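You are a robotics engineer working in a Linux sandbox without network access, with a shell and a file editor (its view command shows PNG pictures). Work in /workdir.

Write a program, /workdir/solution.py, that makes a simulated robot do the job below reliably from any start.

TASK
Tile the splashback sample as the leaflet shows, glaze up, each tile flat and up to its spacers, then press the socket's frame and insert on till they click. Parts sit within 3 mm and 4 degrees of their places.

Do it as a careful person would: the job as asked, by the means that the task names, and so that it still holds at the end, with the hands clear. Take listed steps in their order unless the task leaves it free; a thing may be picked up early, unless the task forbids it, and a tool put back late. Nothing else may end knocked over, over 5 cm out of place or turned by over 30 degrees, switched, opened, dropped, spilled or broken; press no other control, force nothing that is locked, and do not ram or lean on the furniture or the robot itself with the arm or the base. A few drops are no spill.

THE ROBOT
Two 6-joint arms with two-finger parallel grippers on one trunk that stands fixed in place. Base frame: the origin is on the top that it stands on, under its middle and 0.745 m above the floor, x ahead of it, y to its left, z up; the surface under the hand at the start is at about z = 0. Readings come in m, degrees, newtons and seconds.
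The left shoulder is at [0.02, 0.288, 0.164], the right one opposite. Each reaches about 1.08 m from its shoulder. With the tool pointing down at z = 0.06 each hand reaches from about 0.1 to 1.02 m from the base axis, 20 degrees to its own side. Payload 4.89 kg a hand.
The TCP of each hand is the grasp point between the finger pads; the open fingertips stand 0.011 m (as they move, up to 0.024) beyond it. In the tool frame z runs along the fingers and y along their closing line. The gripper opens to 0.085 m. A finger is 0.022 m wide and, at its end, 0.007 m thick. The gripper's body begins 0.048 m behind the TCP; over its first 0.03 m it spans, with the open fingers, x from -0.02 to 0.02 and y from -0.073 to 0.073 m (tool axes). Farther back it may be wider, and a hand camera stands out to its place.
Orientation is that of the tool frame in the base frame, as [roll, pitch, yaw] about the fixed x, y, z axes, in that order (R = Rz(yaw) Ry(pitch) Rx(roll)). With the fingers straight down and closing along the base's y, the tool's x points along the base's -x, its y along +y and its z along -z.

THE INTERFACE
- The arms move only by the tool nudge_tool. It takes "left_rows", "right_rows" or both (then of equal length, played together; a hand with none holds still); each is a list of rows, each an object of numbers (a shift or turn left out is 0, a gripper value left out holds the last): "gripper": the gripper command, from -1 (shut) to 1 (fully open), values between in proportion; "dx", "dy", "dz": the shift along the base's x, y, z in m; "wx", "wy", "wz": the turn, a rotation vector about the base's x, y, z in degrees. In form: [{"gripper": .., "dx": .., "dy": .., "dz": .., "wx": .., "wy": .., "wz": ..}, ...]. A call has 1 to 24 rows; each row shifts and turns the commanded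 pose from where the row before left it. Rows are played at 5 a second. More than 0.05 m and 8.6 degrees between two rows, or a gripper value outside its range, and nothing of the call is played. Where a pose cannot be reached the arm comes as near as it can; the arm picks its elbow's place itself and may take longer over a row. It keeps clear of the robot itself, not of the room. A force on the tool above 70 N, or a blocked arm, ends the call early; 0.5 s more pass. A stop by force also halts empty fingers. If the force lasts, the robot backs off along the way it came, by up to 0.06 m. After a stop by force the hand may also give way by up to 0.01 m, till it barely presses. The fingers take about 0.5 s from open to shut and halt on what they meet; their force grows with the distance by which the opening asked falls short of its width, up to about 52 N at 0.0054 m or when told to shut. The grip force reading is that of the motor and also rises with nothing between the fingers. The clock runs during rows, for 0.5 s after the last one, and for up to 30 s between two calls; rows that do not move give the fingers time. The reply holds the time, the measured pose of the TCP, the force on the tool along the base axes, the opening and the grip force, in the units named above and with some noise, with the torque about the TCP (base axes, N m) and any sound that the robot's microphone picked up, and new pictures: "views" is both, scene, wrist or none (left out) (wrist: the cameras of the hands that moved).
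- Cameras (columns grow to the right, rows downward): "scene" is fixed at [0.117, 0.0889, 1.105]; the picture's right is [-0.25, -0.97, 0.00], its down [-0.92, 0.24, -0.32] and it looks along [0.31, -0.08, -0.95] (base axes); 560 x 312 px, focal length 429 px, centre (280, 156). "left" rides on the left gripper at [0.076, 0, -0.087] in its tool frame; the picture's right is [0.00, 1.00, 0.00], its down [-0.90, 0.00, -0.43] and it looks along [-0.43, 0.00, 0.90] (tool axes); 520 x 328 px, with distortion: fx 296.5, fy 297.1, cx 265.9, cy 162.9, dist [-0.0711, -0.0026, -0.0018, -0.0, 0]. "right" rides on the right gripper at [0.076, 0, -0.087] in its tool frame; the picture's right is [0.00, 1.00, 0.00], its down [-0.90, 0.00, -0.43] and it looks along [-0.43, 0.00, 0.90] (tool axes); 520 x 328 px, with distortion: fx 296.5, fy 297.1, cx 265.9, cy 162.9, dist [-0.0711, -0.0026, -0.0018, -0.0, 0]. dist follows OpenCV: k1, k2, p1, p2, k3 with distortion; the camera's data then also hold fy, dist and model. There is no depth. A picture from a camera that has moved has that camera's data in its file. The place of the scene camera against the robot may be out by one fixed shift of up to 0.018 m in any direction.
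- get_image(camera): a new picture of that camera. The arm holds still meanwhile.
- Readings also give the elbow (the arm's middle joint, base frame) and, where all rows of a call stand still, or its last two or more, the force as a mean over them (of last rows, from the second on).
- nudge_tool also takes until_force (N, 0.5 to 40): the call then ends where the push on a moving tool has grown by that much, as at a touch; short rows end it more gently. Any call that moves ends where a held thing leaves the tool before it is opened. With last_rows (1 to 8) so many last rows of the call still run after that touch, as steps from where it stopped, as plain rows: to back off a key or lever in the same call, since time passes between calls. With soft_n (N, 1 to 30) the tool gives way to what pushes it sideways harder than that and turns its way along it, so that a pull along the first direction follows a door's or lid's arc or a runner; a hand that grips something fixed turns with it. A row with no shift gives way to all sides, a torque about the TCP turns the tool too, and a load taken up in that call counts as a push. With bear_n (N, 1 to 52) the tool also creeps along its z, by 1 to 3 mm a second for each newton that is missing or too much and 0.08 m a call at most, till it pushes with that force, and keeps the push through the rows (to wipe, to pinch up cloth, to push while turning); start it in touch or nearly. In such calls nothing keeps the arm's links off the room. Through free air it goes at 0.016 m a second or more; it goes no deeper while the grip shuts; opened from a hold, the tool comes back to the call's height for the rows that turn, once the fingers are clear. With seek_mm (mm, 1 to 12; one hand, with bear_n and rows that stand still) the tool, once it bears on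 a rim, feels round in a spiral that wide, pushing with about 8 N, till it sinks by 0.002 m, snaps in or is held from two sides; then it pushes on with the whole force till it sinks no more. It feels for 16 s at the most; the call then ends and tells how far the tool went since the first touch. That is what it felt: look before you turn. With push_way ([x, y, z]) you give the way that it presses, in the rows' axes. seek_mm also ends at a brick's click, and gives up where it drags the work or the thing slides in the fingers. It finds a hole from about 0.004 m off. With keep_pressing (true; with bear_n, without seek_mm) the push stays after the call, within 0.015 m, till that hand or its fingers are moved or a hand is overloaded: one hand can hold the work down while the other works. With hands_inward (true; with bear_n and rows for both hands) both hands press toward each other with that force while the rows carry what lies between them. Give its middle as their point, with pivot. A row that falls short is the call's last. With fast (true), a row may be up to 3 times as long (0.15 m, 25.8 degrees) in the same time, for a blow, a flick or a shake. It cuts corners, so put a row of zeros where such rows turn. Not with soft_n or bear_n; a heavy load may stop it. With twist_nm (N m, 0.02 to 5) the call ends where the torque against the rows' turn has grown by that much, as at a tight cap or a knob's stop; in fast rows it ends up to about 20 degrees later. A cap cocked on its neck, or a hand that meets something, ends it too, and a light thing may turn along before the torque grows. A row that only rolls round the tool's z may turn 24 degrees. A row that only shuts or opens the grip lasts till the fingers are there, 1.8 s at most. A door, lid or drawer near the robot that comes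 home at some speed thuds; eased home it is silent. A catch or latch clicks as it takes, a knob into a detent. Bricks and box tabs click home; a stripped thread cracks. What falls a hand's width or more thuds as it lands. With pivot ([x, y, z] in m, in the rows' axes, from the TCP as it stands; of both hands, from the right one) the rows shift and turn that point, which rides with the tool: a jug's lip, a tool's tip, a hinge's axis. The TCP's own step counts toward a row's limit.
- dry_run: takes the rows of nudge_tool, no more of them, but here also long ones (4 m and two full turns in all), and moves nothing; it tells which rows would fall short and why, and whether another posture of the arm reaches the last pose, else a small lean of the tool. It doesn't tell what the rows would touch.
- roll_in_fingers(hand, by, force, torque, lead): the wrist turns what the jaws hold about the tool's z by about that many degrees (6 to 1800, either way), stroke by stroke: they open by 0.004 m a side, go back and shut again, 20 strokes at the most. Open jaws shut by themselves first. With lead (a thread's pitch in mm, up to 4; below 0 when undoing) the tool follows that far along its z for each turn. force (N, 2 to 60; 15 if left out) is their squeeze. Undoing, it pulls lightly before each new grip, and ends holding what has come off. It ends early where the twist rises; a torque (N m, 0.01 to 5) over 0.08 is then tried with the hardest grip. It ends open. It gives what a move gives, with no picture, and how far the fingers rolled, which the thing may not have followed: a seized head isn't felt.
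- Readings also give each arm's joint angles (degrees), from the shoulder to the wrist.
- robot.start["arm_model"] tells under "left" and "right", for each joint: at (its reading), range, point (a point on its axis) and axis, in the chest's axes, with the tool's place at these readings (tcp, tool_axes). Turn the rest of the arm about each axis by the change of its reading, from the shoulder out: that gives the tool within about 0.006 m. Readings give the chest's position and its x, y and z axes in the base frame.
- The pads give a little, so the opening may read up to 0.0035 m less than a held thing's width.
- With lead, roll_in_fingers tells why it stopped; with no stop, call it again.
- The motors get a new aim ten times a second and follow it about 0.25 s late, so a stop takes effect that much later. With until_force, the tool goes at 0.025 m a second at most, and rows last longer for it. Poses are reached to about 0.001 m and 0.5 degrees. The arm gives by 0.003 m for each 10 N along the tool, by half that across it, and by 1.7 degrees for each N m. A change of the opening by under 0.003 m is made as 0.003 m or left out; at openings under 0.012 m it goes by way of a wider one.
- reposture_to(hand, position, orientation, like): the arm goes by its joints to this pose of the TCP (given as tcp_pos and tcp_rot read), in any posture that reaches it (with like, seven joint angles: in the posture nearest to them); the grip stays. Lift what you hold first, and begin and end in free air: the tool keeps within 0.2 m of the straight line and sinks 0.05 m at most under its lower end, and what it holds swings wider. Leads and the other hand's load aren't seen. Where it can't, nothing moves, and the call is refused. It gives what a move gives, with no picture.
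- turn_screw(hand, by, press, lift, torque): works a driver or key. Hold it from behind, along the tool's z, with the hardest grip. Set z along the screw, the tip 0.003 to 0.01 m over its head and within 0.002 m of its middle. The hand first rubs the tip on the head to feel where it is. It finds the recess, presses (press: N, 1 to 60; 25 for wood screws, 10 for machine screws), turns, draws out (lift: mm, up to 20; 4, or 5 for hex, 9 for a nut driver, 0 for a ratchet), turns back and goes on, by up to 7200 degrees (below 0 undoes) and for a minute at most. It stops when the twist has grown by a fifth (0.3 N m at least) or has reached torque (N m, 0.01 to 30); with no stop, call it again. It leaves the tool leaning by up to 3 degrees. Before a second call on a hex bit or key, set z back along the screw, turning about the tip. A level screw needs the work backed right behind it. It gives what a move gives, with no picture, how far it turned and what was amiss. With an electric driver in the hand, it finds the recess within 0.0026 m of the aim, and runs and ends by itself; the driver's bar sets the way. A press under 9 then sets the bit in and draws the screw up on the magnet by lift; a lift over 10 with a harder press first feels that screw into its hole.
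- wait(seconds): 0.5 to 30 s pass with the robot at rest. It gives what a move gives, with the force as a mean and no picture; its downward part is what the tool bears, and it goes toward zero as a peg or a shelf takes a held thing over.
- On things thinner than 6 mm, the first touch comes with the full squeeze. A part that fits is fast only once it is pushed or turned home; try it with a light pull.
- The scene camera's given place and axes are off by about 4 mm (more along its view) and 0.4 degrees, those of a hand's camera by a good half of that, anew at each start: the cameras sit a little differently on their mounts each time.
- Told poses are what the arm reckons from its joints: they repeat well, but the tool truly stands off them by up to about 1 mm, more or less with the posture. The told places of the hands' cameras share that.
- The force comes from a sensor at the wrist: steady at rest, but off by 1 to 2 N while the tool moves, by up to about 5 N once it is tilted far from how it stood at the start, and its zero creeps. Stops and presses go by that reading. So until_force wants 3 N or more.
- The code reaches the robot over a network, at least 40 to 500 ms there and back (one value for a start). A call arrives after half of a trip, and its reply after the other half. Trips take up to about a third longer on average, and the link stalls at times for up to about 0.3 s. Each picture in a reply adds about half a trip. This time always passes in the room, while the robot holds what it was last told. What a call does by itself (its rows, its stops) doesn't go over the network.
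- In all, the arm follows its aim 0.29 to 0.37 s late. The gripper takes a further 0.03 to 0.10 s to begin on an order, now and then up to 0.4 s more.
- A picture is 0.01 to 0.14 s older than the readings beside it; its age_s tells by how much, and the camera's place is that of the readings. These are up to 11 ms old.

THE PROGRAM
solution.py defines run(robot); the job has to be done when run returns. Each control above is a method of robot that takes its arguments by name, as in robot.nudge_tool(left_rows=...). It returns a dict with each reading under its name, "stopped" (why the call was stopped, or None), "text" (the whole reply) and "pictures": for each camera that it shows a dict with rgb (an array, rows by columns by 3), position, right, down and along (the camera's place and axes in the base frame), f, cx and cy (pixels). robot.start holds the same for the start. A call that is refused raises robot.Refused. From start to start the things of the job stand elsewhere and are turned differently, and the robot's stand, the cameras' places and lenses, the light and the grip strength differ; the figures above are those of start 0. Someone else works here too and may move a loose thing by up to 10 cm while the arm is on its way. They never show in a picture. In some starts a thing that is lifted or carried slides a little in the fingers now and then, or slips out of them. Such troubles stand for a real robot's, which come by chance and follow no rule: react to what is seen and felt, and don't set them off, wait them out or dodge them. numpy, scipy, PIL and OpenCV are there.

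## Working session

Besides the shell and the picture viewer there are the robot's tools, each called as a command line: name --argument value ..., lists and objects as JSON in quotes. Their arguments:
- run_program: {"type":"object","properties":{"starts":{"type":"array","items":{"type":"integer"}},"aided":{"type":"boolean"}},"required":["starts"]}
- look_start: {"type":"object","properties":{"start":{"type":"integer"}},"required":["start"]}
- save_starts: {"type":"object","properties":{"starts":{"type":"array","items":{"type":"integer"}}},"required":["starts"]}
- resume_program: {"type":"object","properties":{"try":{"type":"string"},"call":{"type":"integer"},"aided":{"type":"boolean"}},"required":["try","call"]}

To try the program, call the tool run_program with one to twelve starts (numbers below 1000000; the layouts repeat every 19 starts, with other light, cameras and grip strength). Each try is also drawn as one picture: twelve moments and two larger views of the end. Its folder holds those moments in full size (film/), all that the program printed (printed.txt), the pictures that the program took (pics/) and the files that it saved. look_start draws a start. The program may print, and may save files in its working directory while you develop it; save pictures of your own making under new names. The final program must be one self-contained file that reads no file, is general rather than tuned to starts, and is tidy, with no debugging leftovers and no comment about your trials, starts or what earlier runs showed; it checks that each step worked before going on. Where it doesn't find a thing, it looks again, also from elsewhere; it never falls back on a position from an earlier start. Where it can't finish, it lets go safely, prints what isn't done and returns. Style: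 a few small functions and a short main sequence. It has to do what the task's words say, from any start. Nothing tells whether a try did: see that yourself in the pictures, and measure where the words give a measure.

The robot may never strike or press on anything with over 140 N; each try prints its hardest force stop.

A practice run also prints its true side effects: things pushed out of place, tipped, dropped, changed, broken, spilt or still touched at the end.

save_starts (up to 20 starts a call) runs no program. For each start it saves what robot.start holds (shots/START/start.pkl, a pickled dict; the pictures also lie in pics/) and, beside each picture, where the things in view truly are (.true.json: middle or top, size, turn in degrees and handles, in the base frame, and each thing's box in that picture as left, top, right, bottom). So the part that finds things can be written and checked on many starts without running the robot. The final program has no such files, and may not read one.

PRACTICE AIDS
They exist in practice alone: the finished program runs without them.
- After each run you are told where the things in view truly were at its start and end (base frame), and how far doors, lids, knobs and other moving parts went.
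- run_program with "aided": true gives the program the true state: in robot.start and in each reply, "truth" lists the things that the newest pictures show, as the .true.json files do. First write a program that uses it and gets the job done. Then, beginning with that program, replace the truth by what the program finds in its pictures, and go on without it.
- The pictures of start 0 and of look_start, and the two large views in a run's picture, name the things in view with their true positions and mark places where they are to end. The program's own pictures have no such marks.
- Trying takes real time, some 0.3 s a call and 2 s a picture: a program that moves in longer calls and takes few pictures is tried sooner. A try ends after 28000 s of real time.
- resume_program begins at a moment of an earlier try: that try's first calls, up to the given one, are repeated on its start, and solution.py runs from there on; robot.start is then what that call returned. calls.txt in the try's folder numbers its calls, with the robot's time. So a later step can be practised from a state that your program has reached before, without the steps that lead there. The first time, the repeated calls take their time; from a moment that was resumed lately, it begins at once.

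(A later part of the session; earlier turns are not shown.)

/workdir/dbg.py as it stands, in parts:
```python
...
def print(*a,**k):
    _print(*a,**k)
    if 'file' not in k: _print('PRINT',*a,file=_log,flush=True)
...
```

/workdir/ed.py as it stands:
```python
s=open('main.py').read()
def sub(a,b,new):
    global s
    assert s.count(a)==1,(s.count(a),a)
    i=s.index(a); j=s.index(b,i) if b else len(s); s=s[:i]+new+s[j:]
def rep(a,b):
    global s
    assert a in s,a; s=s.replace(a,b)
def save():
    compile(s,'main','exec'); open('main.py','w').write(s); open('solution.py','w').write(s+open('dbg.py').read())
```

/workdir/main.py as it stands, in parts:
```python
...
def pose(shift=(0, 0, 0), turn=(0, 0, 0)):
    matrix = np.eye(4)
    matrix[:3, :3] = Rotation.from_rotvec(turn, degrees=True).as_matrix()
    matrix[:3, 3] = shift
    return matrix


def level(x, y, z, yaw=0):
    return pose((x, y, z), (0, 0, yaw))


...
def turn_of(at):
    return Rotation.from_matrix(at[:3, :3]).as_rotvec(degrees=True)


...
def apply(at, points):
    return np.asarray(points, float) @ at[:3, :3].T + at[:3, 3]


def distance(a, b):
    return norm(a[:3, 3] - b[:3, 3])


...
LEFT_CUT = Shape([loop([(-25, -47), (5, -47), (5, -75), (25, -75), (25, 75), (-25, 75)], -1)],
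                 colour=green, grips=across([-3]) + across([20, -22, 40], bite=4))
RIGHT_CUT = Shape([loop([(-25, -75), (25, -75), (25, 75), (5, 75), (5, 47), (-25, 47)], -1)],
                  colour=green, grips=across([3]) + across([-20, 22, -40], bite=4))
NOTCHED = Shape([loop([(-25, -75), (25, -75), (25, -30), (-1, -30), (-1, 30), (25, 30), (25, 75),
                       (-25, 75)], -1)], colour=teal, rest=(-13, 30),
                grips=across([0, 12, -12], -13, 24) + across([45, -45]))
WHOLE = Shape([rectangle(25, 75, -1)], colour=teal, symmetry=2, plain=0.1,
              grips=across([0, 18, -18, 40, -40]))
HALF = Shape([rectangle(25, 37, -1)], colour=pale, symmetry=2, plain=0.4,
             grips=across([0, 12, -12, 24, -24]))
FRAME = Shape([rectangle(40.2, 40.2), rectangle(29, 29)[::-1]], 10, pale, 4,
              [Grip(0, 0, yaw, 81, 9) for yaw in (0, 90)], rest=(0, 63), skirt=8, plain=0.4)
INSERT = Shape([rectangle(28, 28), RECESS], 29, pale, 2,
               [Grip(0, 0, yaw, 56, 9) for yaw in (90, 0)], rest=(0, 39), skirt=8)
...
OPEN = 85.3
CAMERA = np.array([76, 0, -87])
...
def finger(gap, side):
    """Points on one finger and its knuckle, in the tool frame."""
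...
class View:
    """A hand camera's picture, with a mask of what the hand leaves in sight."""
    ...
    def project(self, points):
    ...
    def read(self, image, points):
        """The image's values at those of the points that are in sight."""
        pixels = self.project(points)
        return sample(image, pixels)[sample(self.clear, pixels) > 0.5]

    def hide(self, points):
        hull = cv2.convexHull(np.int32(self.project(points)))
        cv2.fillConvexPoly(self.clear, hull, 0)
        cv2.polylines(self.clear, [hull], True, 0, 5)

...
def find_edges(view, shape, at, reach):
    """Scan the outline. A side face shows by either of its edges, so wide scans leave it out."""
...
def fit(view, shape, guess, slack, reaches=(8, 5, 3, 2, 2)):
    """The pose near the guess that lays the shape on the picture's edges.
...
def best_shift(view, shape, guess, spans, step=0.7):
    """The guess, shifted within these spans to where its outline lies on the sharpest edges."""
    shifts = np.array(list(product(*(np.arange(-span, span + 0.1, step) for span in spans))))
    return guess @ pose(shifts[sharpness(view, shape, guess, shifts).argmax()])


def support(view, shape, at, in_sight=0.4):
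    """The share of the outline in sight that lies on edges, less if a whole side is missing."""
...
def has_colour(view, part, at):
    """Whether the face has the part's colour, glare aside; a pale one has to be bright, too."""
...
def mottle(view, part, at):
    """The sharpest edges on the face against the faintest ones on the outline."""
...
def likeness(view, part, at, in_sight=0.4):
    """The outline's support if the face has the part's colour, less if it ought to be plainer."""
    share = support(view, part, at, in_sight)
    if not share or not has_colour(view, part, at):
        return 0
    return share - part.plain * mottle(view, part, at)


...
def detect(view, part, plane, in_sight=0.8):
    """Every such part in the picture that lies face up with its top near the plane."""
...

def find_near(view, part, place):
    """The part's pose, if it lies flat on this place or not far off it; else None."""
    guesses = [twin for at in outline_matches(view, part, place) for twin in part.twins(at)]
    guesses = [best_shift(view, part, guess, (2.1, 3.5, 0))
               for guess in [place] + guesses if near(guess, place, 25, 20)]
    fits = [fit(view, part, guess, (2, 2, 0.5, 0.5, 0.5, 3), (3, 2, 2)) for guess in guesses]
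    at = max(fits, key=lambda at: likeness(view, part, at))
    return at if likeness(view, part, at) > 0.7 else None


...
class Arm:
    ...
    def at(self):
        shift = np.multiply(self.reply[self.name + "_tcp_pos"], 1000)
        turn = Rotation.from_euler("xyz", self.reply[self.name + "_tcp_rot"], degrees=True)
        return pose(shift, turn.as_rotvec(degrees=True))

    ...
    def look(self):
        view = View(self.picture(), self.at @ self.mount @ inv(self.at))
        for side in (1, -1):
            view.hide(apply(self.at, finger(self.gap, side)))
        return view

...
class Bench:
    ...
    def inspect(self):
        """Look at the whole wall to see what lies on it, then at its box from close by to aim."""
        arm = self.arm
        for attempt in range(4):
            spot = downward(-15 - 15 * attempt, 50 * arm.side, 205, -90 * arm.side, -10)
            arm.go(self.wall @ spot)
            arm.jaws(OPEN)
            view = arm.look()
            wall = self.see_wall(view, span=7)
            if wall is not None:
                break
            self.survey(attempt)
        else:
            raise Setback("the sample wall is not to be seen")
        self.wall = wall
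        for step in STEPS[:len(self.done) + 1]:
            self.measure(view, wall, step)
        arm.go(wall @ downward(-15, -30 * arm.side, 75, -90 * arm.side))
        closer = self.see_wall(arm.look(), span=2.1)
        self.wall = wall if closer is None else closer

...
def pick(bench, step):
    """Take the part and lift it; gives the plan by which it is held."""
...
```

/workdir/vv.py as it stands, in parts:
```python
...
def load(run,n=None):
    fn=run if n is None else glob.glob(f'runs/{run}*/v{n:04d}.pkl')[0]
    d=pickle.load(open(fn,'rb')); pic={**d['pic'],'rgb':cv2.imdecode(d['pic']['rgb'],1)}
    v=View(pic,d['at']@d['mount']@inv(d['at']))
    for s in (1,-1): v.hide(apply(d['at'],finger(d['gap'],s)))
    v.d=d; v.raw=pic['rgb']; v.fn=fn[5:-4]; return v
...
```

run_program --starts '[190000,190020,190040,190060,190080,190100,190120,190140,190160,190180,190200,190220]' --aided false

```text
start 190000: the program ran to its end; ended at 803 s after 451 calls; force stops 0; side effects: none; picture: runs/025_start190000/film.png
truly, at the start (base frame, m): sample wall block middle [0.428, 0.06, 0.04], turned -90.0 degrees; left corner cut tile middle [0.475, 0.365, 0.02], turned -90.0 degrees; right corner cut tile middle [0.475, -0.245, 0.02], turned -90.0 degrees; whole tile middle [0.39, 0.365, 0.02], turned -90.0 degrees; notched tile middle [0.39, -0.245, 0.02], turned -90.0 degrees; half tile middle [0.305, 0.42, 0.02], turned -90.0 degrees; half tile middle [0.305, 0.31, 0.02], turned -90.0 degrees; half tile middle [0.305, -0.19, 0.02], turned -90.0 degrees; half tile middle [0.305, -0.3, 0.02], turned -90.0 degrees; socket frame middle [0.256, 0.134, 0.014], turned -80.0 degrees; socket insert middle [0.211, -0.074, 0.019], turned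 -92.0 degrees; splashback leaflet middle [0.649, 0.097, 0.133], turned -89.0 degrees; tiling kit board middle [0.385, 0.06, 0.016], turned -90.0 degrees
truly, at the end (base frame, m): sample wall block middle [0.428, 0.06, 0.04], turned -90.0 degrees; left corner cut tile middle [0.428, 0.137, 0.06], turned -90.0 degrees; right corner cut tile middle [0.428, -0.016, 0.06], turned -90.0 degrees; whole tile middle [0.481, 0.061, 0.06], turned -90.0 degrees; notched tile middle [0.375, 0.062, 0.06], turned -90.0 degrees; half tile middle [0.376, 0.175, 0.06], turned -90.0 degrees; half tile middle [0.481, 0.176, 0.06], turned -90.0 degrees; half tile middle [0.481, -0.054, 0.06], turned -90.0 degrees; half tile middle [0.376, -0.054, 0.06], turned -90.0 degrees; socket frame middle [0.404, 0.06, 0.069], turned 0.0 degrees; socket insert middle [0.404, 0.06, 0.063], turned -89.0 degrees
The sample is tiled and the socket is on.

start 190020: the program ran to its end; ended at 778 s after 435 calls; force stops 0; side effects: none; picture: runs/025_start190020/film.png
truly, at the start (base frame, m): sample wall block middle [0.428, 0.06, 0.04], turned -90.0 degrees; left corner cut tile middle [0.475, 0.365, 0.02], turned -90.0 degrees; right corner cut tile middle [0.475, -0.245, 0.02], turned -90.0 degrees; whole tile middle [0.39, 0.365, 0.02], turned -90.0 degrees; notched tile middle [0.39, -0.245, 0.02], turned -90.0 degrees; half tile middle [0.305, 0.42, 0.02], turned -90.0 degrees; half tile middle [0.305, 0.31, 0.02], turned -90.0 degrees; half tile middle [0.305, -0.19, 0.02], turned -90.0 degrees; half tile middle [0.305, -0.3, 0.02], turned -90.0 degrees; socket frame middle [0.197, -0.138, 0.011], turned 51.0 degrees; socket insert middle [0.208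, 0.112, 0.019], turned 175.0 degrees; splashback leaflet middle [0.647, 0.043, 0.133], turned -90.0 degrees; tiling kit board middle [0.385, 0.06, 0.016], turned -90.0 degrees
truly, at the end (base frame, m): sample wall block middle [0.428, 0.06, 0.04], turned -90.0 degrees; left corner cut tile middle [0.429, 0.137, 0.06], turned -90.0 degrees; right corner cut tile middle [0.428, -0.016, 0.06], turned -90.0 degrees; whole tile middle [0.481, 0.06, 0.06], turned -90.0 degrees; notched tile middle [0.376, 0.061, 0.06], turned -90.0 degrees; half tile middle [0.376, 0.175, 0.06], turned -90.0 degrees; half tile middle [0.481, 0.174, 0.06], turned -90.0 degrees; half tile middle [0.481, -0.054, 0.06], turned -90.0 degrees; half tile middle [0.376, -0.054, 0.06], turned -90.0 degrees; socket frame middle [0.404, 0.06, 0.069], turned 0.0 degrees; socket insert middle [0.404, 0.06, 0.063], turned -90.0 degrees
The sample is tiled and the socket is on.

start 190040: the program ran to its end; ended at 842 s after 465 calls; force stops 0; side effects: none; picture: runs/025_start190040/film.png
truly, at the start (base frame, m): sample wall block middle [0.395, -0.034, 0.04], turned -87.0 degrees; left corner cut tile middle [0.428, 0.272, 0.02], turned -87.0 degrees; right corner cut tile middle [0.456, -0.337, 0.02], turned -87.0 degrees; whole tile middle [0.343, 0.269, 0.02], turned -87.0 degrees; notched tile middle [0.371, -0.341, 0.02], turned -87.0 degrees; half tile middle [0.256, 0.32, 0.02], turned -87.0 degrees; half tile middle [0.261, 0.21, 0.02], turned -87.0 degrees; half tile middle [0.289, -0.4, 0.02], turned -87.0 degrees; socket frame middle [0.144, 0.223, 0.01], turned 63.0 degrees; socket insert middle [0.223, 0.124, 0.024], turned -178.0 degrees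; splashback leaflet middle [0.643, -0.04, 0.133], turned -90.0 degrees; tiling kit board middle [0.352, -0.036, 0.016], turned -87.0 degrees
truly, at the end (base frame, m): sample wall block middle [0.395, -0.034, 0.04], turned -87.0 degrees; left corner cut tile middle [0.392, 0.042, 0.06], turned -88.0 degrees; right corner cut tile middle [0.399, -0.111, 0.06], turned -87.0 degrees; whole tile middle [0.448, -0.032, 0.06], turned -87.0 degrees; notched tile middle [0.343, -0.037, 0.06], turned -87.0 degrees; half tile middle [0.338, 0.077, 0.06], turned -87.0 degrees; half tile middle [0.443, 0.082, 0.06], turned -87.0 degrees; half tile middle [0.453, -0.147, 0.06], turned -88.0 degrees; half tile middle [0.348, -0.151, 0.06], turned -87.0 degrees; socket frame middle [0.371, -0.035, 0.069], turned 3.0 degrees; socket insert middle [0.371, -0.035, 0.063], turned -88.0 degrees
The sample is tiled and the socket is on.

start 190060: the program ran to its end; ended at 823 s after 447 calls; force stops 0; side effects: none; picture: runs/025_start190060/film.png
truly, at the start (base frame, m): sample wall block middle [0.406, 0.025, 0.04], turned -90.0 degrees; left corner cut tile middle [0.45, 0.33, 0.02], turned -90.0 degrees; right corner cut tile middle [0.455, -0.28, 0.02], turned -90.0 degrees; whole tile middle [0.365, 0.329, 0.02], turned -90.0 degrees; notched tile middle [0.37, -0.281, 0.02], turned -90.0 degrees; half tile middle [0.28, 0.384, 0.02], turned -90.0 degrees; half tile middle [0.281, 0.274, 0.02], turned -90.0 degrees; half tile middle [0.285, -0.226, 0.02], turned -90.0 degrees; half tile middle [0.286, -0.336, 0.02], turned -90.0 degrees; socket frame middle [0.238, 0.06, 0.014], turned 167.0 degrees; socket insert middle [0.222,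 -0.139, 0.024], turned -109.0 degrees
truly, at the end (base frame, m): sample wall block middle [0.406, 0.025, 0.04], turned -90.0 degrees; left corner cut tile middle [0.405, 0.101, 0.06], turned -90.0 degrees; right corner cut tile middle [0.407, -0.051, 0.06], turned -89.0 degrees; whole tile middle [0.458, 0.025, 0.06], turned -89.0 degrees; notched tile middle [0.353, 0.025, 0.06], turned -89.0 degrees; half tile middle [0.353, 0.139, 0.06], turned -90.0 degrees; half tile middle [0.457, 0.14, 0.06], turned -90.0 degrees; half tile middle [0.459, -0.09, 0.06], turned -89.0 degrees; half tile middle [0.355, -0.091, 0.06], turned -89.0 degrees; socket frame middle [0.382, 0.025, 0.069], turned 91.0 degrees; socket insert middle [0.382, 0.025, 0.063], turned -90.0 degrees
The sample is tiled and the socket is on.

start 190080: the program ran to its end; ended at 1013 s after 614 calls; force stops 0; side effects: none; picture: runs/025_start190080/film.png
truly, at the start (base frame, m): sample wall block middle [0.428, 0.06, 0.04], turned -90.0 degrees; left corner cut tile middle [0.475, 0.365, 0.02], turned -90.0 degrees; right corner cut tile middle [0.475, -0.245, 0.02], turned -90.0 degrees; notched tile middle [0.39, -0.245, 0.02], turned -90.0 degrees; half tile middle [0.305, 0.42, 0.02], turned -90.0 degrees; half tile middle [0.305, 0.31, 0.02], turned -90.0 degrees; half tile middle [0.305, -0.19, 0.02], turned -90.0 degrees; half tile middle [0.305, -0.3, 0.02], turned -90.0 degrees; socket frame middle [0.168, 0.293, 0.005], turned -64.0 degrees; splashback leaflet middle [0.643, 0.06, 0.133], turned -90.0 degrees; tiling kit board middle [0.385, 0.06, 0.016], turned -90.0 degrees
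truly, at the end (base frame, m): sample wall block middle [0.428, 0.06, 0.04], turned -90.0 degrees; left corner cut tile middle [0.428, 0.137, 0.06], turned -90.0 degrees; right corner cut tile middle [0.428, -0.016, 0.06], turned -90.0 degrees; whole tile middle [0.481, 0.06, 0.06], turned -90.0 degrees; notched tile middle [0.376, 0.061, 0.06], turned -90.0 degrees; half tile middle [0.481, 0.174, 0.06], turned -90.0 degrees; half tile middle [0.481, -0.055, 0.06], turned -90.0 degrees; half tile middle [0.376, -0.056, 0.06], turned -90.0 degrees; socket insert middle [0.404, 0.06, 0.063], turned -90.0 degrees
front right half tile: it is no longer where it was seen
front right half tile: it is no longer where it was seen
front right half tile: it is no longer where it was seen
front right half tile: it is no longer where it was seen
front right half tile: it is no longer where it was seen
The sample is tiled and the socket is on.

start 190100: the program ran to its end; ended at 928 s after 471 calls; force stops 0; side effects: none; picture: runs/025_start190100/film.png
truly, at the start (base frame, m): sample wall block middle [0.378, 0.06, 0.04], turned -90.0 degrees; left corner cut tile middle [0.425, 0.365, 0.02], turned -90.0 degrees; right corner cut tile middle [0.425, -0.245, 0.02], turned -90.0 degrees; whole tile middle [0.34, 0.365, 0.02], turned -90.0 degrees; notched tile middle [0.34, -0.245, 0.02], turned -90.0 degrees; half tile middle [0.255, 0.42, 0.02], turned -90.0 degrees; half tile middle [0.255, 0.31, 0.02], turned -90.0 degrees; half tile middle [0.255, -0.19, 0.02], turned -90.0 degrees; half tile middle [0.255, -0.3, 0.02], turned -90.0 degrees; socket frame middle [0.156, 0.069, 0.011], turned 42.0 degrees; socket insert middle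 [0.142, -0.134, 0.015], turned 53.0 degrees; splashback leaflet middle [0.604, -0.003, 0.133], turned -93.0 degrees
truly, at the end (base frame, m): sample wall block middle [0.378, 0.06, 0.04], turned -90.0 degrees; left corner cut tile middle [0.379, 0.136, 0.06], turned -90.0 degrees; right corner cut tile middle [0.379, -0.017, 0.06], turned -90.0 degrees; whole tile middle [0.431, 0.059, 0.06], turned -90.0 degrees; notched tile middle [0.325, 0.059, 0.06], turned -90.0 degrees; half tile middle [0.326, 0.174, 0.06], turned -90.0 degrees; half tile middle [0.431, 0.174, 0.06], turned -90.0 degrees; half tile middle [0.431, -0.055, 0.06], turned -90.0 degrees; half tile middle [0.326, -0.055, 0.06], turned -90.0 degrees; socket frame middle [0.354, 0.06, 0.069], turned 0.0 degrees; socket insert middle [0.354, 0.06, 0.063], turned 90.0 degrees
The sample is tiled and the socket is on.

start 190120: the program ran to its end; ended at 886 s after 502 calls; force stops 0; side effects: none; picture: runs/025_start190120/film.png
truly, at the start (base frame, m): sample wall block middle [0.403, -0.048, 0.04], turned -91.0 degrees; left corner cut tile middle [0.455, 0.256, 0.02], turned -91.0 degrees; right corner cut tile middle [0.445, -0.353, 0.02], turned -91.0 degrees; whole tile middle [0.37, 0.258, 0.02], turned -91.0 degrees; notched tile middle [0.36, -0.352, 0.02], turned -91.0 degrees; half tile middle [0.286, 0.314, 0.02], turned -91.0 degrees; half tile middle [0.284, 0.204, 0.02], turned -91.0 degrees; half tile middle [0.276, -0.296, 0.02], turned -91.0 degrees; half tile middle [0.274, -0.406, 0.02], turned -91.0 degrees; socket frame middle [0.19, 0.279, 0.012], turned 158.0 degrees; socket insert middle [0.18, -0.263, 0.02], turned -61.0 degrees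; tiling kit board middle [0.36, -0.047, 0.016], turned -91.0 degrees; splashback leaflet middle [0.64, -0.038, 0.133], turned -90.0 degrees
truly, at the end (base frame, m): sample wall block middle [0.403, -0.048, 0.04], turned -91.0 degrees; left corner cut tile middle [0.404, 0.029, 0.06], turned -91.0 degrees; right corner cut tile middle [0.402, -0.125, 0.06], turned -91.0 degrees; whole tile middle [0.455, -0.049, 0.06], turned -91.0 degrees; notched tile middle [0.35, -0.046, 0.06], turned -91.0 degrees; half tile middle [0.353, 0.067, 0.06], turned -91.0 degrees; half tile middle [0.457, 0.066, 0.06], turned -91.0 degrees; half tile middle [0.453, -0.163, 0.06], turned -91.0 degrees; half tile middle [0.349, -0.161, 0.06], turned -91.0 degrees; socket frame middle [0.379, -0.047, 0.069], turned 89.0 degrees; socket insert middle [0.379, -0.047, 0.063], turned -91.0 degrees
right corner cut tile: stopped in row 4 (right hand): the held thing left the tool; the commanded pose is now the measured one
The sample is tiled and the socket is on.

start 190140: the program ran to its end; ended at 1358 s after 762 calls; force stops 0; side effects: none; picture: runs/025_start190140/film.png
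truly, at the start (base frame, m): sample wall block middle [0.428, 0.06, 0.04], turned -90.0 degrees; left corner cut tile middle [0.475, 0.365, 0.02], turned -90.0 degrees; right corner cut tile middle [0.475, -0.245, 0.02], turned -90.0 degrees; whole tile middle [0.39, 0.365, 0.02], turned -90.0 degrees; notched tile middle [0.39, -0.245, 0.02], turned -90.0 degrees; half tile middle [0.305, 0.42, 0.02], turned -90.0 degrees; half tile middle [0.305, 0.31, 0.02], turned -90.0 degrees; half tile middle [0.305, -0.19, 0.02], turned -90.0 degrees; half tile middle [0.305, -0.3, 0.02], turned -90.0 degrees; socket frame middle [0.219, 0.134, 0.012], turned 12.0 degrees; socket insert middle [0.182, -0.048, 0.015], turned -46.0 degrees; splashback leaflet middle [0.648, 0.066, 0.133], turned -89.0 degrees; tiling kit board middle [0.385, 0.06, 0.016], turned -90.0 degrees
truly, at the end (base frame, m): sample wall block middle [0.428, 0.06, 0.04], turned -90.0 degrees; left corner cut tile middle [0.429, 0.137, 0.06], turned -90.0 degrees; right corner cut tile middle [0.429, -0.016, 0.06], turned -90.0 degrees; whole tile middle [0.481, 0.06, 0.06], turned -90.0 degrees; notched tile middle [0.376, 0.06, 0.06], turned -89.0 degrees; half tile middle [0.376, 0.175, 0.06], turned -90.0 degrees; half tile middle [0.481, 0.175, 0.06], turned -91.0 degrees; half tile middle [0.481, -0.055, 0.06], turned -90.0 degrees; half tile middle [0.376, -0.055, 0.06], turned -90.0 degrees; socket frame middle [0.404, 0.06, 0.069], turned -90.0 degrees; socket insert middle [0.104, -0.118, 0.015], turned 43.0 degrees; tiling kit board middle [0.385, 0.06, 0.016], turned -90.0 degrees; splashback leaflet middle [0.656, 0.065, 0.133], turned -87.0 degrees
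back left half tile: it does not go down into its place
socket insert: stopped in row 4 (left hand): the held thing left the tool; the commanded pose is now the measured one
socket insert: it is not to be seen
socket insert: it is not to be seen
socket insert: it is not to be seen
socket insert: it is not to be seen
socket insert: it is not to be seen
socket insert: it is not to be seen
socket insert: it is not to be seen
socket insert: it is not to be seen
socket insert: it is not to be seen
socket insert: it is not to be seen
socket insert: it is not to be seen
Stopped: gave up on the socket insert
Not done: socket insert

start 190160: the program ran to its end; ended at 777 s after 453 calls; force stops 0; side effects: none; picture: runs/025_start190160/film.png
truly, at the start (base frame, m): sample wall block middle [0.378, 0.01, 0.04], turned -90.0 degrees; left corner cut tile middle [0.425, 0.315, 0.02], turned -90.0 degrees; right corner cut tile middle [0.425, -0.295, 0.02], turned -90.0 degrees; whole tile middle [0.34, 0.315, 0.02], turned -90.0 degrees; notched tile middle [0.34, -0.295, 0.02], turned -90.0 degrees; half tile middle [0.255, 0.37, 0.02], turned -90.0 degrees; half tile middle [0.255, 0.26, 0.02], turned -90.0 degrees; half tile middle [0.255, -0.24, 0.02], turned -90.0 degrees; half tile middle [0.255, -0.35, 0.02], turned -90.0 degrees; socket frame middle [0.1, 0.176, 0.005], turned 79.0 degrees; socket insert middle [0.154, -0.077, 0.019], turned 97.0 degrees; splashback leaflet middle [0.6, -0.02, 0.133], turned -90.0 degrees; tiling kit board middle [0.335, 0.01, 0.016], turned -90.0 degrees
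truly, at the end (base frame, m): sample wall block middle [0.378, 0.01, 0.04], turned -90.0 degrees; left corner cut tile middle [0.378, 0.087, 0.06], turned -90.0 degrees; right corner cut tile middle [0.378, -0.066, 0.06], turned -90.0 degrees; whole tile middle [0.43, 0.011, 0.06], turned -90.0 degrees; notched tile middle [0.326, 0.01, 0.06], turned -90.0 degrees; half tile middle [0.326, 0.124, 0.06], turned -90.0 degrees; half tile middle [0.43, 0.125, 0.06], turned -90.0 degrees; half tile middle [0.43, -0.105, 0.06], turned -90.0 degrees; half tile middle [0.326, -0.104, 0.06], turned -90.0 degrees; socket frame middle [0.354, 0.01, 0.069], turned -180.0 degrees; socket insert middle [0.354, 0.01, 0.063], turned 90.0 degrees
The sample is tiled and the socket is on.

start 190180: the program ran to its end; ended at 1095 s after 554 calls; force stops 0; side effects: none; picture: runs/025_start190180/film.png
truly, at the start (base frame, m): sample wall block middle [0.428, 0.06, 0.04], turned -90.0 degrees; left corner cut tile middle [0.475, 0.365, 0.02], turned -90.0 degrees; right corner cut tile middle [0.475, -0.245, 0.02], turned -90.0 degrees; whole tile middle [0.39, 0.365, 0.02], turned -90.0 degrees; notched tile middle [0.39, -0.245, 0.02], turned -90.0 degrees; half tile middle [0.305, 0.42, 0.02], turned -90.0 degrees; half tile middle [0.305, 0.31, 0.02], turned -90.0 degrees; half tile middle [0.305, -0.19, 0.02], turned -90.0 degrees; half tile middle [0.305, -0.3, 0.02], turned -90.0 degrees; socket frame middle [0.208, 0.068, 0.011], turned 119.0 degrees; socket insert middle [0.27, -0.098, 0.024], turned 78.0 degrees; splashback leaflet middle [0.659, 0.036, 0.133], turned -89.0 degrees; tiling kit board middle [0.385, 0.06, 0.016],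 turned -90.0 degrees
truly, at the end (base frame, m): sample wall block middle [0.428, 0.06, 0.04], turned -90.0 degrees; left corner cut tile middle [0.428, 0.137, 0.06], turned -90.0 degrees; right corner cut tile middle [0.428, -0.016, 0.06], turned -90.0 degrees; whole tile middle [0.481, 0.061, 0.06], turned -90.0 degrees; notched tile middle [0.376, 0.061, 0.06], turned -90.0 degrees; half tile middle [0.376, 0.175, 0.06], turned -90.0 degrees; half tile middle [0.481, 0.175, 0.06], turned -90.0 degrees; half tile middle [0.481, -0.055, 0.06], turned -90.0 degrees; half tile middle [0.376, -0.056, 0.06], turned -90.0 degrees; socket frame middle [0.404, 0.06, 0.069], turned 90.0 degrees; socket insert middle [0.404, 0.06, 0.063], turned 90.0 degrees
notched tile: stopped in row 4 (right hand): the held thing left the tool; the commanded pose is now the measured one
front right half tile: it is no longer where it was seen
front right half tile: it is no longer where it was seen
front right half tile: it is no longer where it was seen
The sample is tiled and the socket is on.

start 190200: the program ran to its end; ended at 977 s after 509 calls; force stops 0; side effects: none; picture: runs/025_start190200/film.png
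truly, at the start (base frame, m): sample wall block middle [0.412, 0.043, 0.04], turned -91.0 degrees; left corner cut tile middle [0.466, 0.347, 0.02], turned -91.0 degrees; right corner cut tile middle [0.452, -0.263, 0.02], turned -91.0 degrees; whole tile middle [0.381, 0.349, 0.02], turned -91.0 degrees; notched tile middle [0.367, -0.261, 0.02], turned -91.0 degrees; half tile middle [0.297, 0.406, 0.02], turned -91.0 degrees; half tile middle [0.295, 0.296, 0.02], turned -91.0 degrees; half tile middle [0.283, -0.204, 0.02], turned -91.0 degrees; half tile middle [0.28, -0.314, 0.02], turned -91.0 degrees; socket frame middle [0.228, 0.129, 0.014], turned -118.0 degrees; socket insert middle [0.183, -0.156, 0.019], turned 18.0 degrees
truly, at the end (base frame, m): sample wall block middle [0.412, 0.043, 0.04], turned -91.0 degrees; left corner cut tile middle [0.414, 0.12, 0.06], turned -91.0 degrees; right corner cut tile middle [0.41, -0.033, 0.06], turned -91.0 degrees; whole tile middle [0.464, 0.042, 0.06], turned -91.0 degrees; notched tile middle [0.36, 0.045, 0.06], turned -91.0 degrees; half tile middle [0.362, 0.159, 0.06], turned -91.0 degrees; half tile middle [0.467, 0.157, 0.06], turned -91.0 degrees; half tile middle [0.462, -0.073, 0.06], turned -91.0 degrees; half tile middle [0.357, -0.071, 0.06], turned -92.0 degrees; socket frame middle [0.388, 0.044, 0.069], turned 179.0 degrees; socket insert middle [0.388, 0.044, 0.063], turned 89.0 degrees
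notched tile: stopped in row 7 (right hand): the held thing left the tool; the commanded pose is now the measured one
The sample is tiled and the socket is on.

start 190220: the program ran to its end; ended at 886 s after 485 calls; force stops 0; side effects: none; picture: runs/025_start190220/film.png
truly, at the start (base frame, m): sample wall block middle [0.378, 0.01, 0.04], turned -90.0 degrees; left corner cut tile middle [0.425, 0.315, 0.02], turned -90.0 degrees; right corner cut tile middle [0.425, -0.295, 0.02], turned -90.0 degrees; whole tile middle [0.34, 0.315, 0.02], turned -90.0 degrees; notched tile middle [0.34, -0.295, 0.02], turned -90.0 degrees; half tile middle [0.255, 0.26, 0.02], turned -90.0 degrees; half tile middle [0.255, -0.24, 0.02], turned -90.0 degrees; half tile middle [0.255, -0.35, 0.02], turned -90.0 degrees; socket frame middle [0.156, 0.143, 0.011], turned -131.0 degrees; socket insert middle [0.175, -0.104, 0.023], turned -115.0 degrees; splashback leaflet middle [0.607, 0.037, 0.133], turned -91.0 degrees; tiling kit board middle [0.335, 0.01, 0.016], turned -90.0 degrees
truly, at the end (base frame, m): sample wall block middle [0.379, 0.009, 0.04], turned -90.0 degrees; left corner cut tile middle [0.378, 0.086, 0.06], turned -90.0 degrees; right corner cut tile middle [0.378, -0.067, 0.06], turned -90.0 degrees; whole tile middle [0.431, 0.009, 0.06], turned -90.0 degrees; notched tile middle [0.326, 0.01, 0.06], turned -91.0 degrees; half tile middle [0.326, 0.124, 0.06], turned -90.0 degrees; half tile middle [0.431, 0.123, 0.06], turned -90.0 degrees; half tile middle [0.431, -0.106, 0.06], turned -90.0 degrees; half tile middle [0.326, -0.106, 0.06], turned -90.0 degrees; socket frame middle [0.354, 0.009, 0.069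], turned 180.0 degrees; socket insert middle [0.354, 0.009, 0.063], turned -90.0 degrees
socket frame: it does not go down into its place
The sample is tiled and the socket is on.
```

```bash
cd /workdir; ls runs/025_start190140/pics/*.png | tail -85 | xargs -n1 basename | tr '\n' ' ' | sed 's/.png//g'; python3 - <<'EOF'
import glob, json, cv2, numpy as np
from main import *
fs=sorted(glob.glob('runs/025_start190140/pics/*.png'))[-24:]
ims=[]
for f in fs:
    pic={**json.load(open(f[:-3]+'json')),'rgb':cv2.imread(f)[...,::-1]}
    v=View(pic); p=v.project(np.array([[104,-118,20.]]))[0]
    if -20<p[0]<540 and -20<p[1]<348:
        print(f,p.round(),v.camera[:3,3].round()); ims.append(cv2.imread(f))
ims=ims[:6]
while len(ims)%3: ims.append(np.zeros_like(ims[0]))
cv2.imwrite('v/a.png',np.vstack([np.hstack(ims[i:i+3]) for i in range(0,len(ims),3)]))
EOF
```

```text
526_left 530_left 541_left 543_left 547_left 550_left 553_left 557_left 560_left 564_left 569_left 571_left 575_left 578_left 581_left 584_left 587_left 593_left 595_left 599_left 602_left 605_left 608_left 611_left 616_left 618_left 623_left 626_left 629_left 632_left 635_left 639_left 644_left 646_left 650_left 653_left 656_left 659_left 662_left 668_left 670_left 674_left 677_left 680_left 683_left 686_left 691_left 693_left 697_left 700_left 704_left 707_left 710_left 714_left 719_left 721_left 725_left 728_left 731_left 734_left 737_left 742_left 747_left 749_left 753_left 756_left 759_left 762_left 765_left 770_left 772_left 776_left 779_left 782_left 785_left 789_left 794_left 796_left 800_left 803_left 806_left 809_left 812_left 817_left 819_left runs/025_start190140/pics/747_left.png [ 55. 293.] [414. 169. 359.]
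runs/025_start190140/pics/759_left.png [59. 13.] [362.  94. 428.]
runs/025_start190140/pics/770_left.png [ 53. 292.] [413. 169. 358.]
runs/025_start190140/pics/779_left.png [122. 338.] [340. 251. 424.]
runs/025_start190140/pics/782_left.png [110. 255.] [340. 100. 424.]
runs/025_start190140/pics/785_left.png [ 99. 159.] [339. -49. 425.]
runs/025_start190140/pics/789_left.png [89. 49.] [ 341. -199.  424.]
runs/025_start190140/pics/794_left.png [ 54. 292.] [412. 169. 359.]
runs/025_start190140/pics/800_left.png [ 32. 251.] [296. 349. 414.]
runs/025_start190140/pics/803_left.png [ 52. 182.] [296. 198. 414.]
runs/025_start190140/pics/806_left.png [80. 94.] [296.  48. 414.]
runs/025_start190140/pics/809_left.png [119. -18.] [ 296. -100.  413.]
runs/025_start190140/pics/817_left.png [ 53. 290.] [413. 168. 359.]
```

View /workdir/v/a.png

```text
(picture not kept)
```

```bash
cd /workdir; python3 - <<'EOF'
import glob, json, cv2, numpy as np
d='runs/025_start190140/pics/'
ims=[]
for n in (547,550,553,557,560,564,569,575):
    f=f'{d}{n}_left.png'; j=json.load(open(f[:-3]+'json')); print(n,np.round(j['position'],3),j.get('time'))
    im=cv2.resize(cv2.imread(f),None,fx=.7,fy=.7,interpolation=cv2.INTER_AREA); cv2.putText(im,str(n),(5,18),0,.6,(0,0,255),2); ims.append(im)
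cv2.imwrite('v/a.png',np.vstack([np.hstack(ims[i:i+4]) for i in (0,4)]))
print([f[-12:-4] for f in sorted(glob.glob(d+'*.png'))[-97:-83]])
EOF
```

```text
547 [0.34  0.4   0.424] None
550 [0.339 0.25  0.423] None
553 [0.341 0.101 0.424] None
557 [ 0.34  -0.049  0.424] None
560 [ 0.34  -0.2    0.424] None
564 [ 0.524 -0.108  0.233] None
569 [0.413 0.168 0.36 ] None
575 [0.295 0.349 0.413] None
['33_right', '42_right', '62_right', '64_right', '472_left', '474_left', '478_left', '482_left', '489_left', '515_left', '518_left', '522_left', '526_left', '530_left']
```

View /workdir/v/a.png

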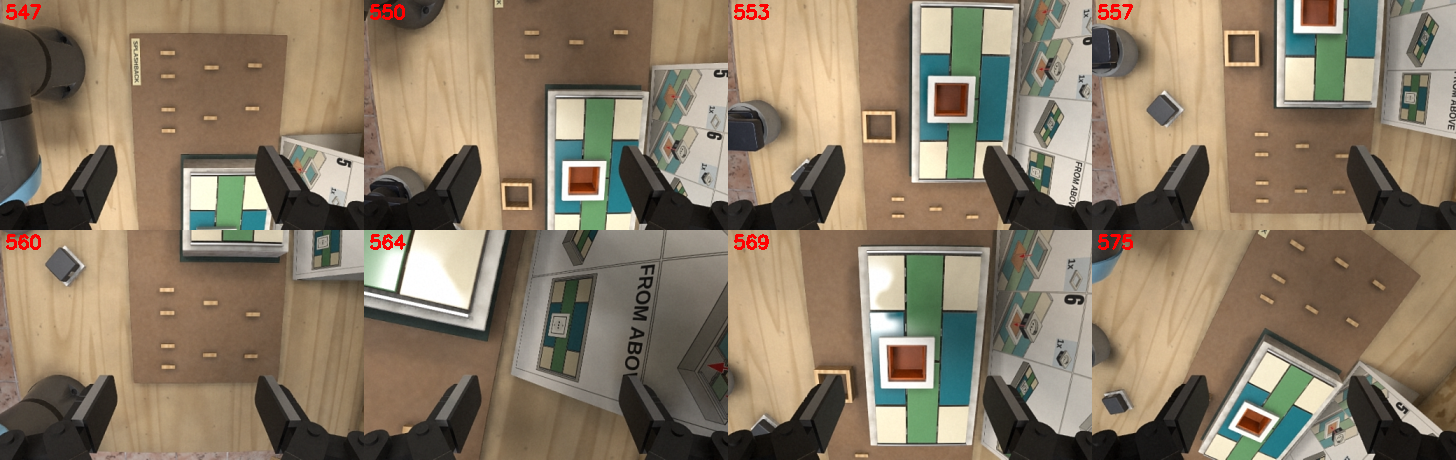

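```bash
cd /workdir; cat > pv.py <<'EOF'
import glob, json
from main import *
np.set_printoptions(precision=1,suppress=True,linewidth=200)
def load(f,gap=OPEN):
    pic={**json.load(open(f[:-3]+'json')),'rgb':cv2.imread(f)[...,::-1]}
    v=View(pic)
    cam=np.eye(4); cam[:3,:3]=np.array([[0,1,0],[-.9026,0,-.4305],[-.4305,0,.9026]]).T; cam[:3,3]=CAMERA
    v.hand=v.camera@inv(cam)
    for side in (1,-1): v.hide(apply(v.hand,finger(gap,side)))
    return v
EOF
python3 - <<'EOF'
from pv import *
for f in sorted(glob.glob('runs/025_start190140/pics/*.png')):
    n=int(f.split('/')[-1][:3])
    if not 545<n<700: continue
    v=load(f)
    if v.camera[2,3]<400: continue
    for z in (22,64):
        for o in detect(v,INSERT,level(0,0,z)): print(n,z,round(o.score,2),o.at[:3,3],turn_of(o.at))
ims=[]
for run in ('025_start190080','025_start190180','024_start218','023_start209'):
    k=0
    for f in sorted(glob.glob(f'runs/{run}/pics/*right.png')):
        v=load(f,59)
        if v.hand[2,3]<62 and v.hand[0,3]<340 and v.hand[1,3]<-240:
            print(f[5:],v.hand[:3,3]); k+=1
            if k==1: ims.append(cv2.resize(cv2.imread(f),None,fx=.75,fy=.75,interpolation=cv2.INTER_AREA))
cv2.imwrite('v/a.png',np.hstack(ims))
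EOF
```

```text
659 64 0.6 [579.9 -70.9  66.1] [  -0.    -0.  -177.5]
025_start190080/pics/382_right.png [ 304.6 -298.9   51. ]
025_start190080/pics/415_right.png [ 305.1 -299.2   51.4]
025_start190080/pics/447_right.png [ 305.  -299.3   52.3]
025_start190080/pics/479_right.png [ 305.  -299.2   51.7]
025_start190080/pics/511_right.png [ 304.6 -299.    51.7]
025_start190080/pics/543_right.png [ 304.3 -298.9   50.7]
025_start190180/pics/397_right.png [ 305.2 -298.6   51.2]
025_start190180/pics/429_right.png [ 305.2 -298.4   51.5]
025_start190180/pics/462_right.png [ 305.1 -298.7   52.2]
025_start190180/pics/494_right.png [ 304.6 -298.8   51.3]
024_start218/pics/481_right.png [ 305.3 -299.    52.1]
024_start218/pics/513_right.png [ 305.2 -300.4   51.9]
023_start209/pics/369_right.png [ 306.4 -300.3   54.4]
023_start209/pics/401_right.png [ 306.4 -299.6   53.2]
```

View /workdir/v/a.png

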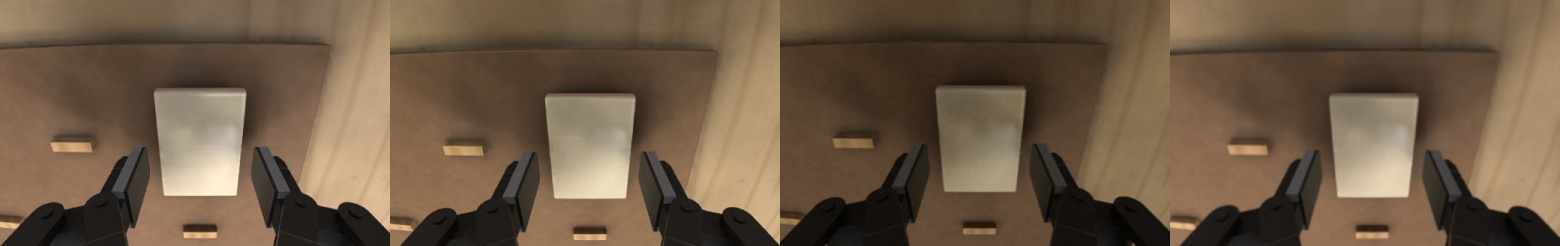

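```bash
cd /workdir; python3 - <<'EOF'
from pv import *
for f in ['025_start190080/pics/%d_right.png'%n for n in (382,415,447,543)]+['025_start190180/pics/397_right.png','024_start218/pics/481_right.png','023_start209/pics/369_right.png']:
    v=load('runs/'+f,59)
    g=fit(v,HALF,level(305,-300,24),(3,3,3,.1,.1,2))
    out=[]
    for d in ((0,0,0),(0,1.5,0),(0,-1.5,0),(0,0,2),(0,0,-2),(0,-1.5,2)):
        at=fit(v,HALF,level(*d)@g,(2,2,2,.1,.1,2))
        px,_,off=find_edges(v,HALF,at,2)
        out.append((round(support(v,HALF,at),2).item(),int(has_colour(v,HALF,at)),round(float(mottle(v,HALF,at)),2)))
        if not any(d): print(f,at[:3,3],[np.round(np.median(off[HALF.side==s]),1).item() for s in range(4)])
    print('   ',out)
v=load('runs/025_start190080/pics/382_right.png',59)
print(v.rgb[112:132,265].round().T)
EOF
```

```text
025_start190080/pics/382_right.png [ 304.2 -303.4   24. ] [-0.0, 0.0, inf, -0.0]
    [(0.89, 1, 1.97), (0.94, 1, 0.23), (0.89, 1, 1.96), (0.94, 1, 0.23), (0.89, 1, 1.95), (0.89, 1, 1.97)]
025_start190080/pics/415_right.png [ 304.4 -303.5   24.3] [0.1, -0.0, inf, -0.0]
    [(0.72, 1, 1.83), (0.99, 1, 0.2), (0.72, 1, 1.84), (0.99, 1, 0.21), (0.72, 1, 2.12), (0.72, 1, 1.9)]
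025_start190080/pics/447_right.png [ 304.2 -303.4   24.5] [0.0, -0.0, inf, -0.0]
    [(0.72, 1, 2.1), (1.0, 1, 0.21), (0.73, 1, 1.98), (0.74, 1, 1.81), (0.72, 1, 2.32), (0.73, 1, 1.91)]
025_start190080/pics/543_right.png [ 304.2 -301.2   24.3] [0.1, 0.0, -0.1, 0.0]
    [(1.0, 1, 0.11), (1.0, 1, 0.11), (1.0, 1, 0.11), (1.0, 1, 0.11), (1.0, 1, 0.11), (1.0, 1, 0.11)]
025_start190180/pics/397_right.png [ 304.9 -299.9   23.5] [-0.0, -0.0, inf, -0.0]
    [(0.72, 1, 1.84), (0.72, 1, 1.82), (0.72, 1, 1.78), (0.72, 1, 1.77), (0.72, 1, 1.9), (0.72, 1, 1.73)]
024_start218/pics/481_right.png [ 304.9 -304.1   22.3] [0.0, -0.0, inf, -0.0]
    [(0.71, 1, 0.83), (1.0, 1, 0.21), (0.71, 1, 0.84), (1.0, 1, 0.21), (0.71, 1, 0.88), (0.71, 1, 0.81)]
023_start209/pics/369_right.png [ 304.2 -301.1   25.1] [0.1, -0.0, inf, 0.0]
    [(0.72, 1, 0.82), (0.72, 1, 0.83), (0.72, 1, 0.83), (0.71, 1, 0.76), (0.72, 1, 0.85), (0.72, 1, 0.79)]
[[ 48.  46.  45.  45.  56.  83. 108. 116. 120. 130. 142. 146. 154. 164. 168. 165. 160. 157. 155. 154.]
 [ 38.  36.  35.  33.  42.  65.  87.  94. 100. 114. 129. 135. 143. 153. 156. 153. 148. 145. 144. 143.]
 [ 30.  29.  28.  28.  36.  57.  77.  83.  89. 101. 114. 118. 124. 134. 137. 134. 129. 125. 124. 124.]]
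```

```bash
cd /workdir; python3 - <<'EOF'
from ed import *
rep('''def find_near(view, part, place):''','''def refine(view, part, at):
    """The part's pose from close by, if it still lies where it was seen; else None."""
    starts = ((at, (8, 5, 3, 2, 2)), (best_shift(view, part, at, (3.5, 3.5, 2.8)), (3, 2, 2)))
    fits = [fit(view, part, guess, (2, 2, 2, 0.1, 0.1, 2), reaches) for guess, reaches in starts]
    at = max(fits, key=lambda at: likeness(view, part, at))
    return at if likeness(view, part, at) > 0.6 else None


def find_near(view, part, place):''')
rep('''    view = arm.look()
    at = fit(view, step.part, at, (2, 2, 2, 0.1, 0.1, 2))
    if likeness(view, step.part, at) < 0.6:
''','''    at = refine(arm.look(), step.part, at)
    if at is None:
''')
save()
EOF
python3 - <<'EOF'
from pv import *
import time,re,pickle
rng=np.random.default_rng(0)
for f in ['025_start190080/pics/%d_right.png'%n for n in (382,415,447,543)]+['025_start190180/pics/397_right.png','024_start218/pics/481_right.png','023_start209/pics/369_right.png']:
    v=load('runs/'+f,59)
    g=refine(v,HALF,level(305,-300,24)); out=[]
    for k in range(10):
        at=refine(v,HALF,g@level(*rng.uniform(-2.5,2.5,3),rng.uniform(-1,1)))
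        out.append(None if at is None else round(distance(at,g),1).item())
    print(f,out)
NAME={'left corner cut tile':LEFT_CUT,'right corner cut tile':RIGHT_CUT,'notched tile':NOTCHED,'whole tile':WHOLE,'half tile':HALF,'socket frame':FRAME,'socket insert':INSERT}
import main
res={}
t0=time.time()
for lg in sorted(glob.glob('runs/022*/log.txt')):
    txt=open(lg).read()
    for m in re.finditer(r'#(\d+) get_image look<pick[^\n]*\n(?:   TRUE[^\n]*\n)*   see pick\S* (\w+) (\S+) at (.*) / (.*)',txt):
        d=pickle.load(open(lg[:-7]+f'v{int(m[1]):04d}.pkl','rb')); part=getattr(main,m[2])
        v=View({**d['pic'],'rgb':cv2.imdecode(d['pic']['rgb'],1)},d['at']@d['mount']@inv(d['at']))
        for s in (1,-1): v.hide(apply(d['at'],finger(d['gap'],s)))
        g=pose(list(map(float,m[4].split())),list(map(float,m[5].split())))
        a=refine(v,part,g@level(*rng.uniform(-2,2,3),rng.uniform(-1,1)))
        ang=rng.uniform(0,6.3); b=refine(v,part,g@level(*rng.uniform(12,60)*np.array([np.cos(ang),np.sin(ang)]),0,rng.uniform(-5,5)))
        res.setdefault(m[2],[]).append((99 if a is None else distance(a,g), b is not None and distance(b,g)>3))
for k,r in res.items(): print(k,len(r),'worst',np.sort([x[0] for x in r])[-3:],'false accepts',sum(x[1] for x in r))
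print(time.time()-t0)
EOF
```

```text
025_start190080/pics/382_right.png [0.0, 0.0, 0.0, 0.0, 0.0, 0.0, 0.0, 0.0, 0.0, 0.0]
025_start190080/pics/415_right.png [0.0, 0.0, 0.0, 0.0, 0.0, 0.0, 0.0, 0.0, 0.0, 0.0]
025_start190080/pics/447_right.png [0.0, 0.0, 0.0, 0.0, 0.0, 0.0, 0.0, 0.0, 0.0, 0.0]
025_start190080/pics/543_right.png [0.0, 0.0, 0.0, 0.0, 0.0, 0.0, 0.0, 0.0, 0.0, 0.0]
025_start190180/pics/397_right.png [0.0, 0.0, 0.0, 0.0, 0.0, 0.0, 0.0, 0.0, 0.0, 0.0]
024_start218/pics/481_right.png [0.0, 0.0, 0.0, 0.0, 0.0, 0.0, 0.0, 0.0, 0.0, 0.0]
023_start209/pics/369_right.png [0.0, 0.0, 0.1, 0.0, 0.0, 0.0, 0.0, 0.0, 0.0, 0.0]
LEFT_CUT 10 worst [0.1 0.1 0.1] false accepts 0
RIGHT_CUT 10 worst [0.1 0.1 0.6] false accepts 0
NOTCHED 11 worst [0.1 0.1 0.1] false accepts 0
WHOLE 10 worst [0.1 0.1 0.1] false accepts 1
HALF 41 worst [0.1 0.1 0.1] false accepts 0
FRAME 11 worst [0.1 0.1 0.1] false accepts 0
INSERT 10 worst [0.1 0.1 0.1] false accepts 0
12.376858234405518
```

```bash
cd /workdir; python3 - <<'EOF'
from pv import *
k=0
for d in sorted(glob.glob('shots/*'),key=lambda d:int(d[6:]))[:19]:
    T={}
    for f in glob.glob(d+'/**/*.true.json',recursive=True):
        j=json.load(open(f)); j=j if isinstance(j,list) else [x for v in j.values() if isinstance(v,list) for x in v]
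        for t in j:
            if isinstance(t,dict): T[t['name']]=t
    if 'splashback leaflet' in T:
        w,l=T['sample wall block'],T['splashback leaflet']
        if not k: print({a:b for a,b in l.items() if a!='box'}); print({a:b for a,b in T['socket insert'].items() if a!='box'})
        k+=1
        print(d[6:],apply(inv(level(*np.array(w['centre'])*1000,w['yaw']+90)),np.array(l['centre'])*1000)[:2],l['yaw']-w['yaw'],end=' | ')
print()
import re
for lg in sorted(glob.glob('runs/*/log.txt')):
    for m in re.finditer(r'TRUE ([a-z ]+) (\(.*?\)) (\S+) (\S+)',open(lg).read()):
        if float(m[4])>70: print(lg,m[0]); break
EOF
```

```text
{'name': 'splashback leaflet', 'centre': [0.649, 0.097, 0.133], 'size': [0.42, 0.193, 0.265], 'yaw': -89.0, 'tilt': 0, 'foot_top_z': [0.0, 0.265]}
{'name': 'socket insert', 'centre': [0.211, -0.074, 0.019], 'size': [0.056, 0.056, 0.029], 'yaw': -92.0, 'tilt': 14, 'foot_top_z': [-0.002, 0.04]}
0 [221.  37.] 1.0 | 1 [219. -17.] 0.0 | 2 [247.3 -19. ] -3.0 | 3 [240.  83.] 3.0 | 4 [215.   0.] 0.0 | 5 [226. -63.] -3.0 | 6 [236.8  14.1] 1.0 | 7 [220.   6.] 1.0 | 8 [222. -30.] 0.0 | 9 [231. -24.] 1.0 | 10 [241.4 -21.8] 1.0 | 11 [229.  27.] -1.0 | 12 [230. -29.] -1.0 | 13 [219.  32.] 0.0 | 14 [235.5  17.2] 1.0 | 15 [241.4  34.2] 2.0 | 16 [219.   3.] 0.0 | 17 [225. -25.] 0.0 | 18 [231.1  -1. ] 0.0 | 
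runs/018_start40/log.txt TRUE notched tile (0.322, -0.28, 0.023) -85.0 159
```

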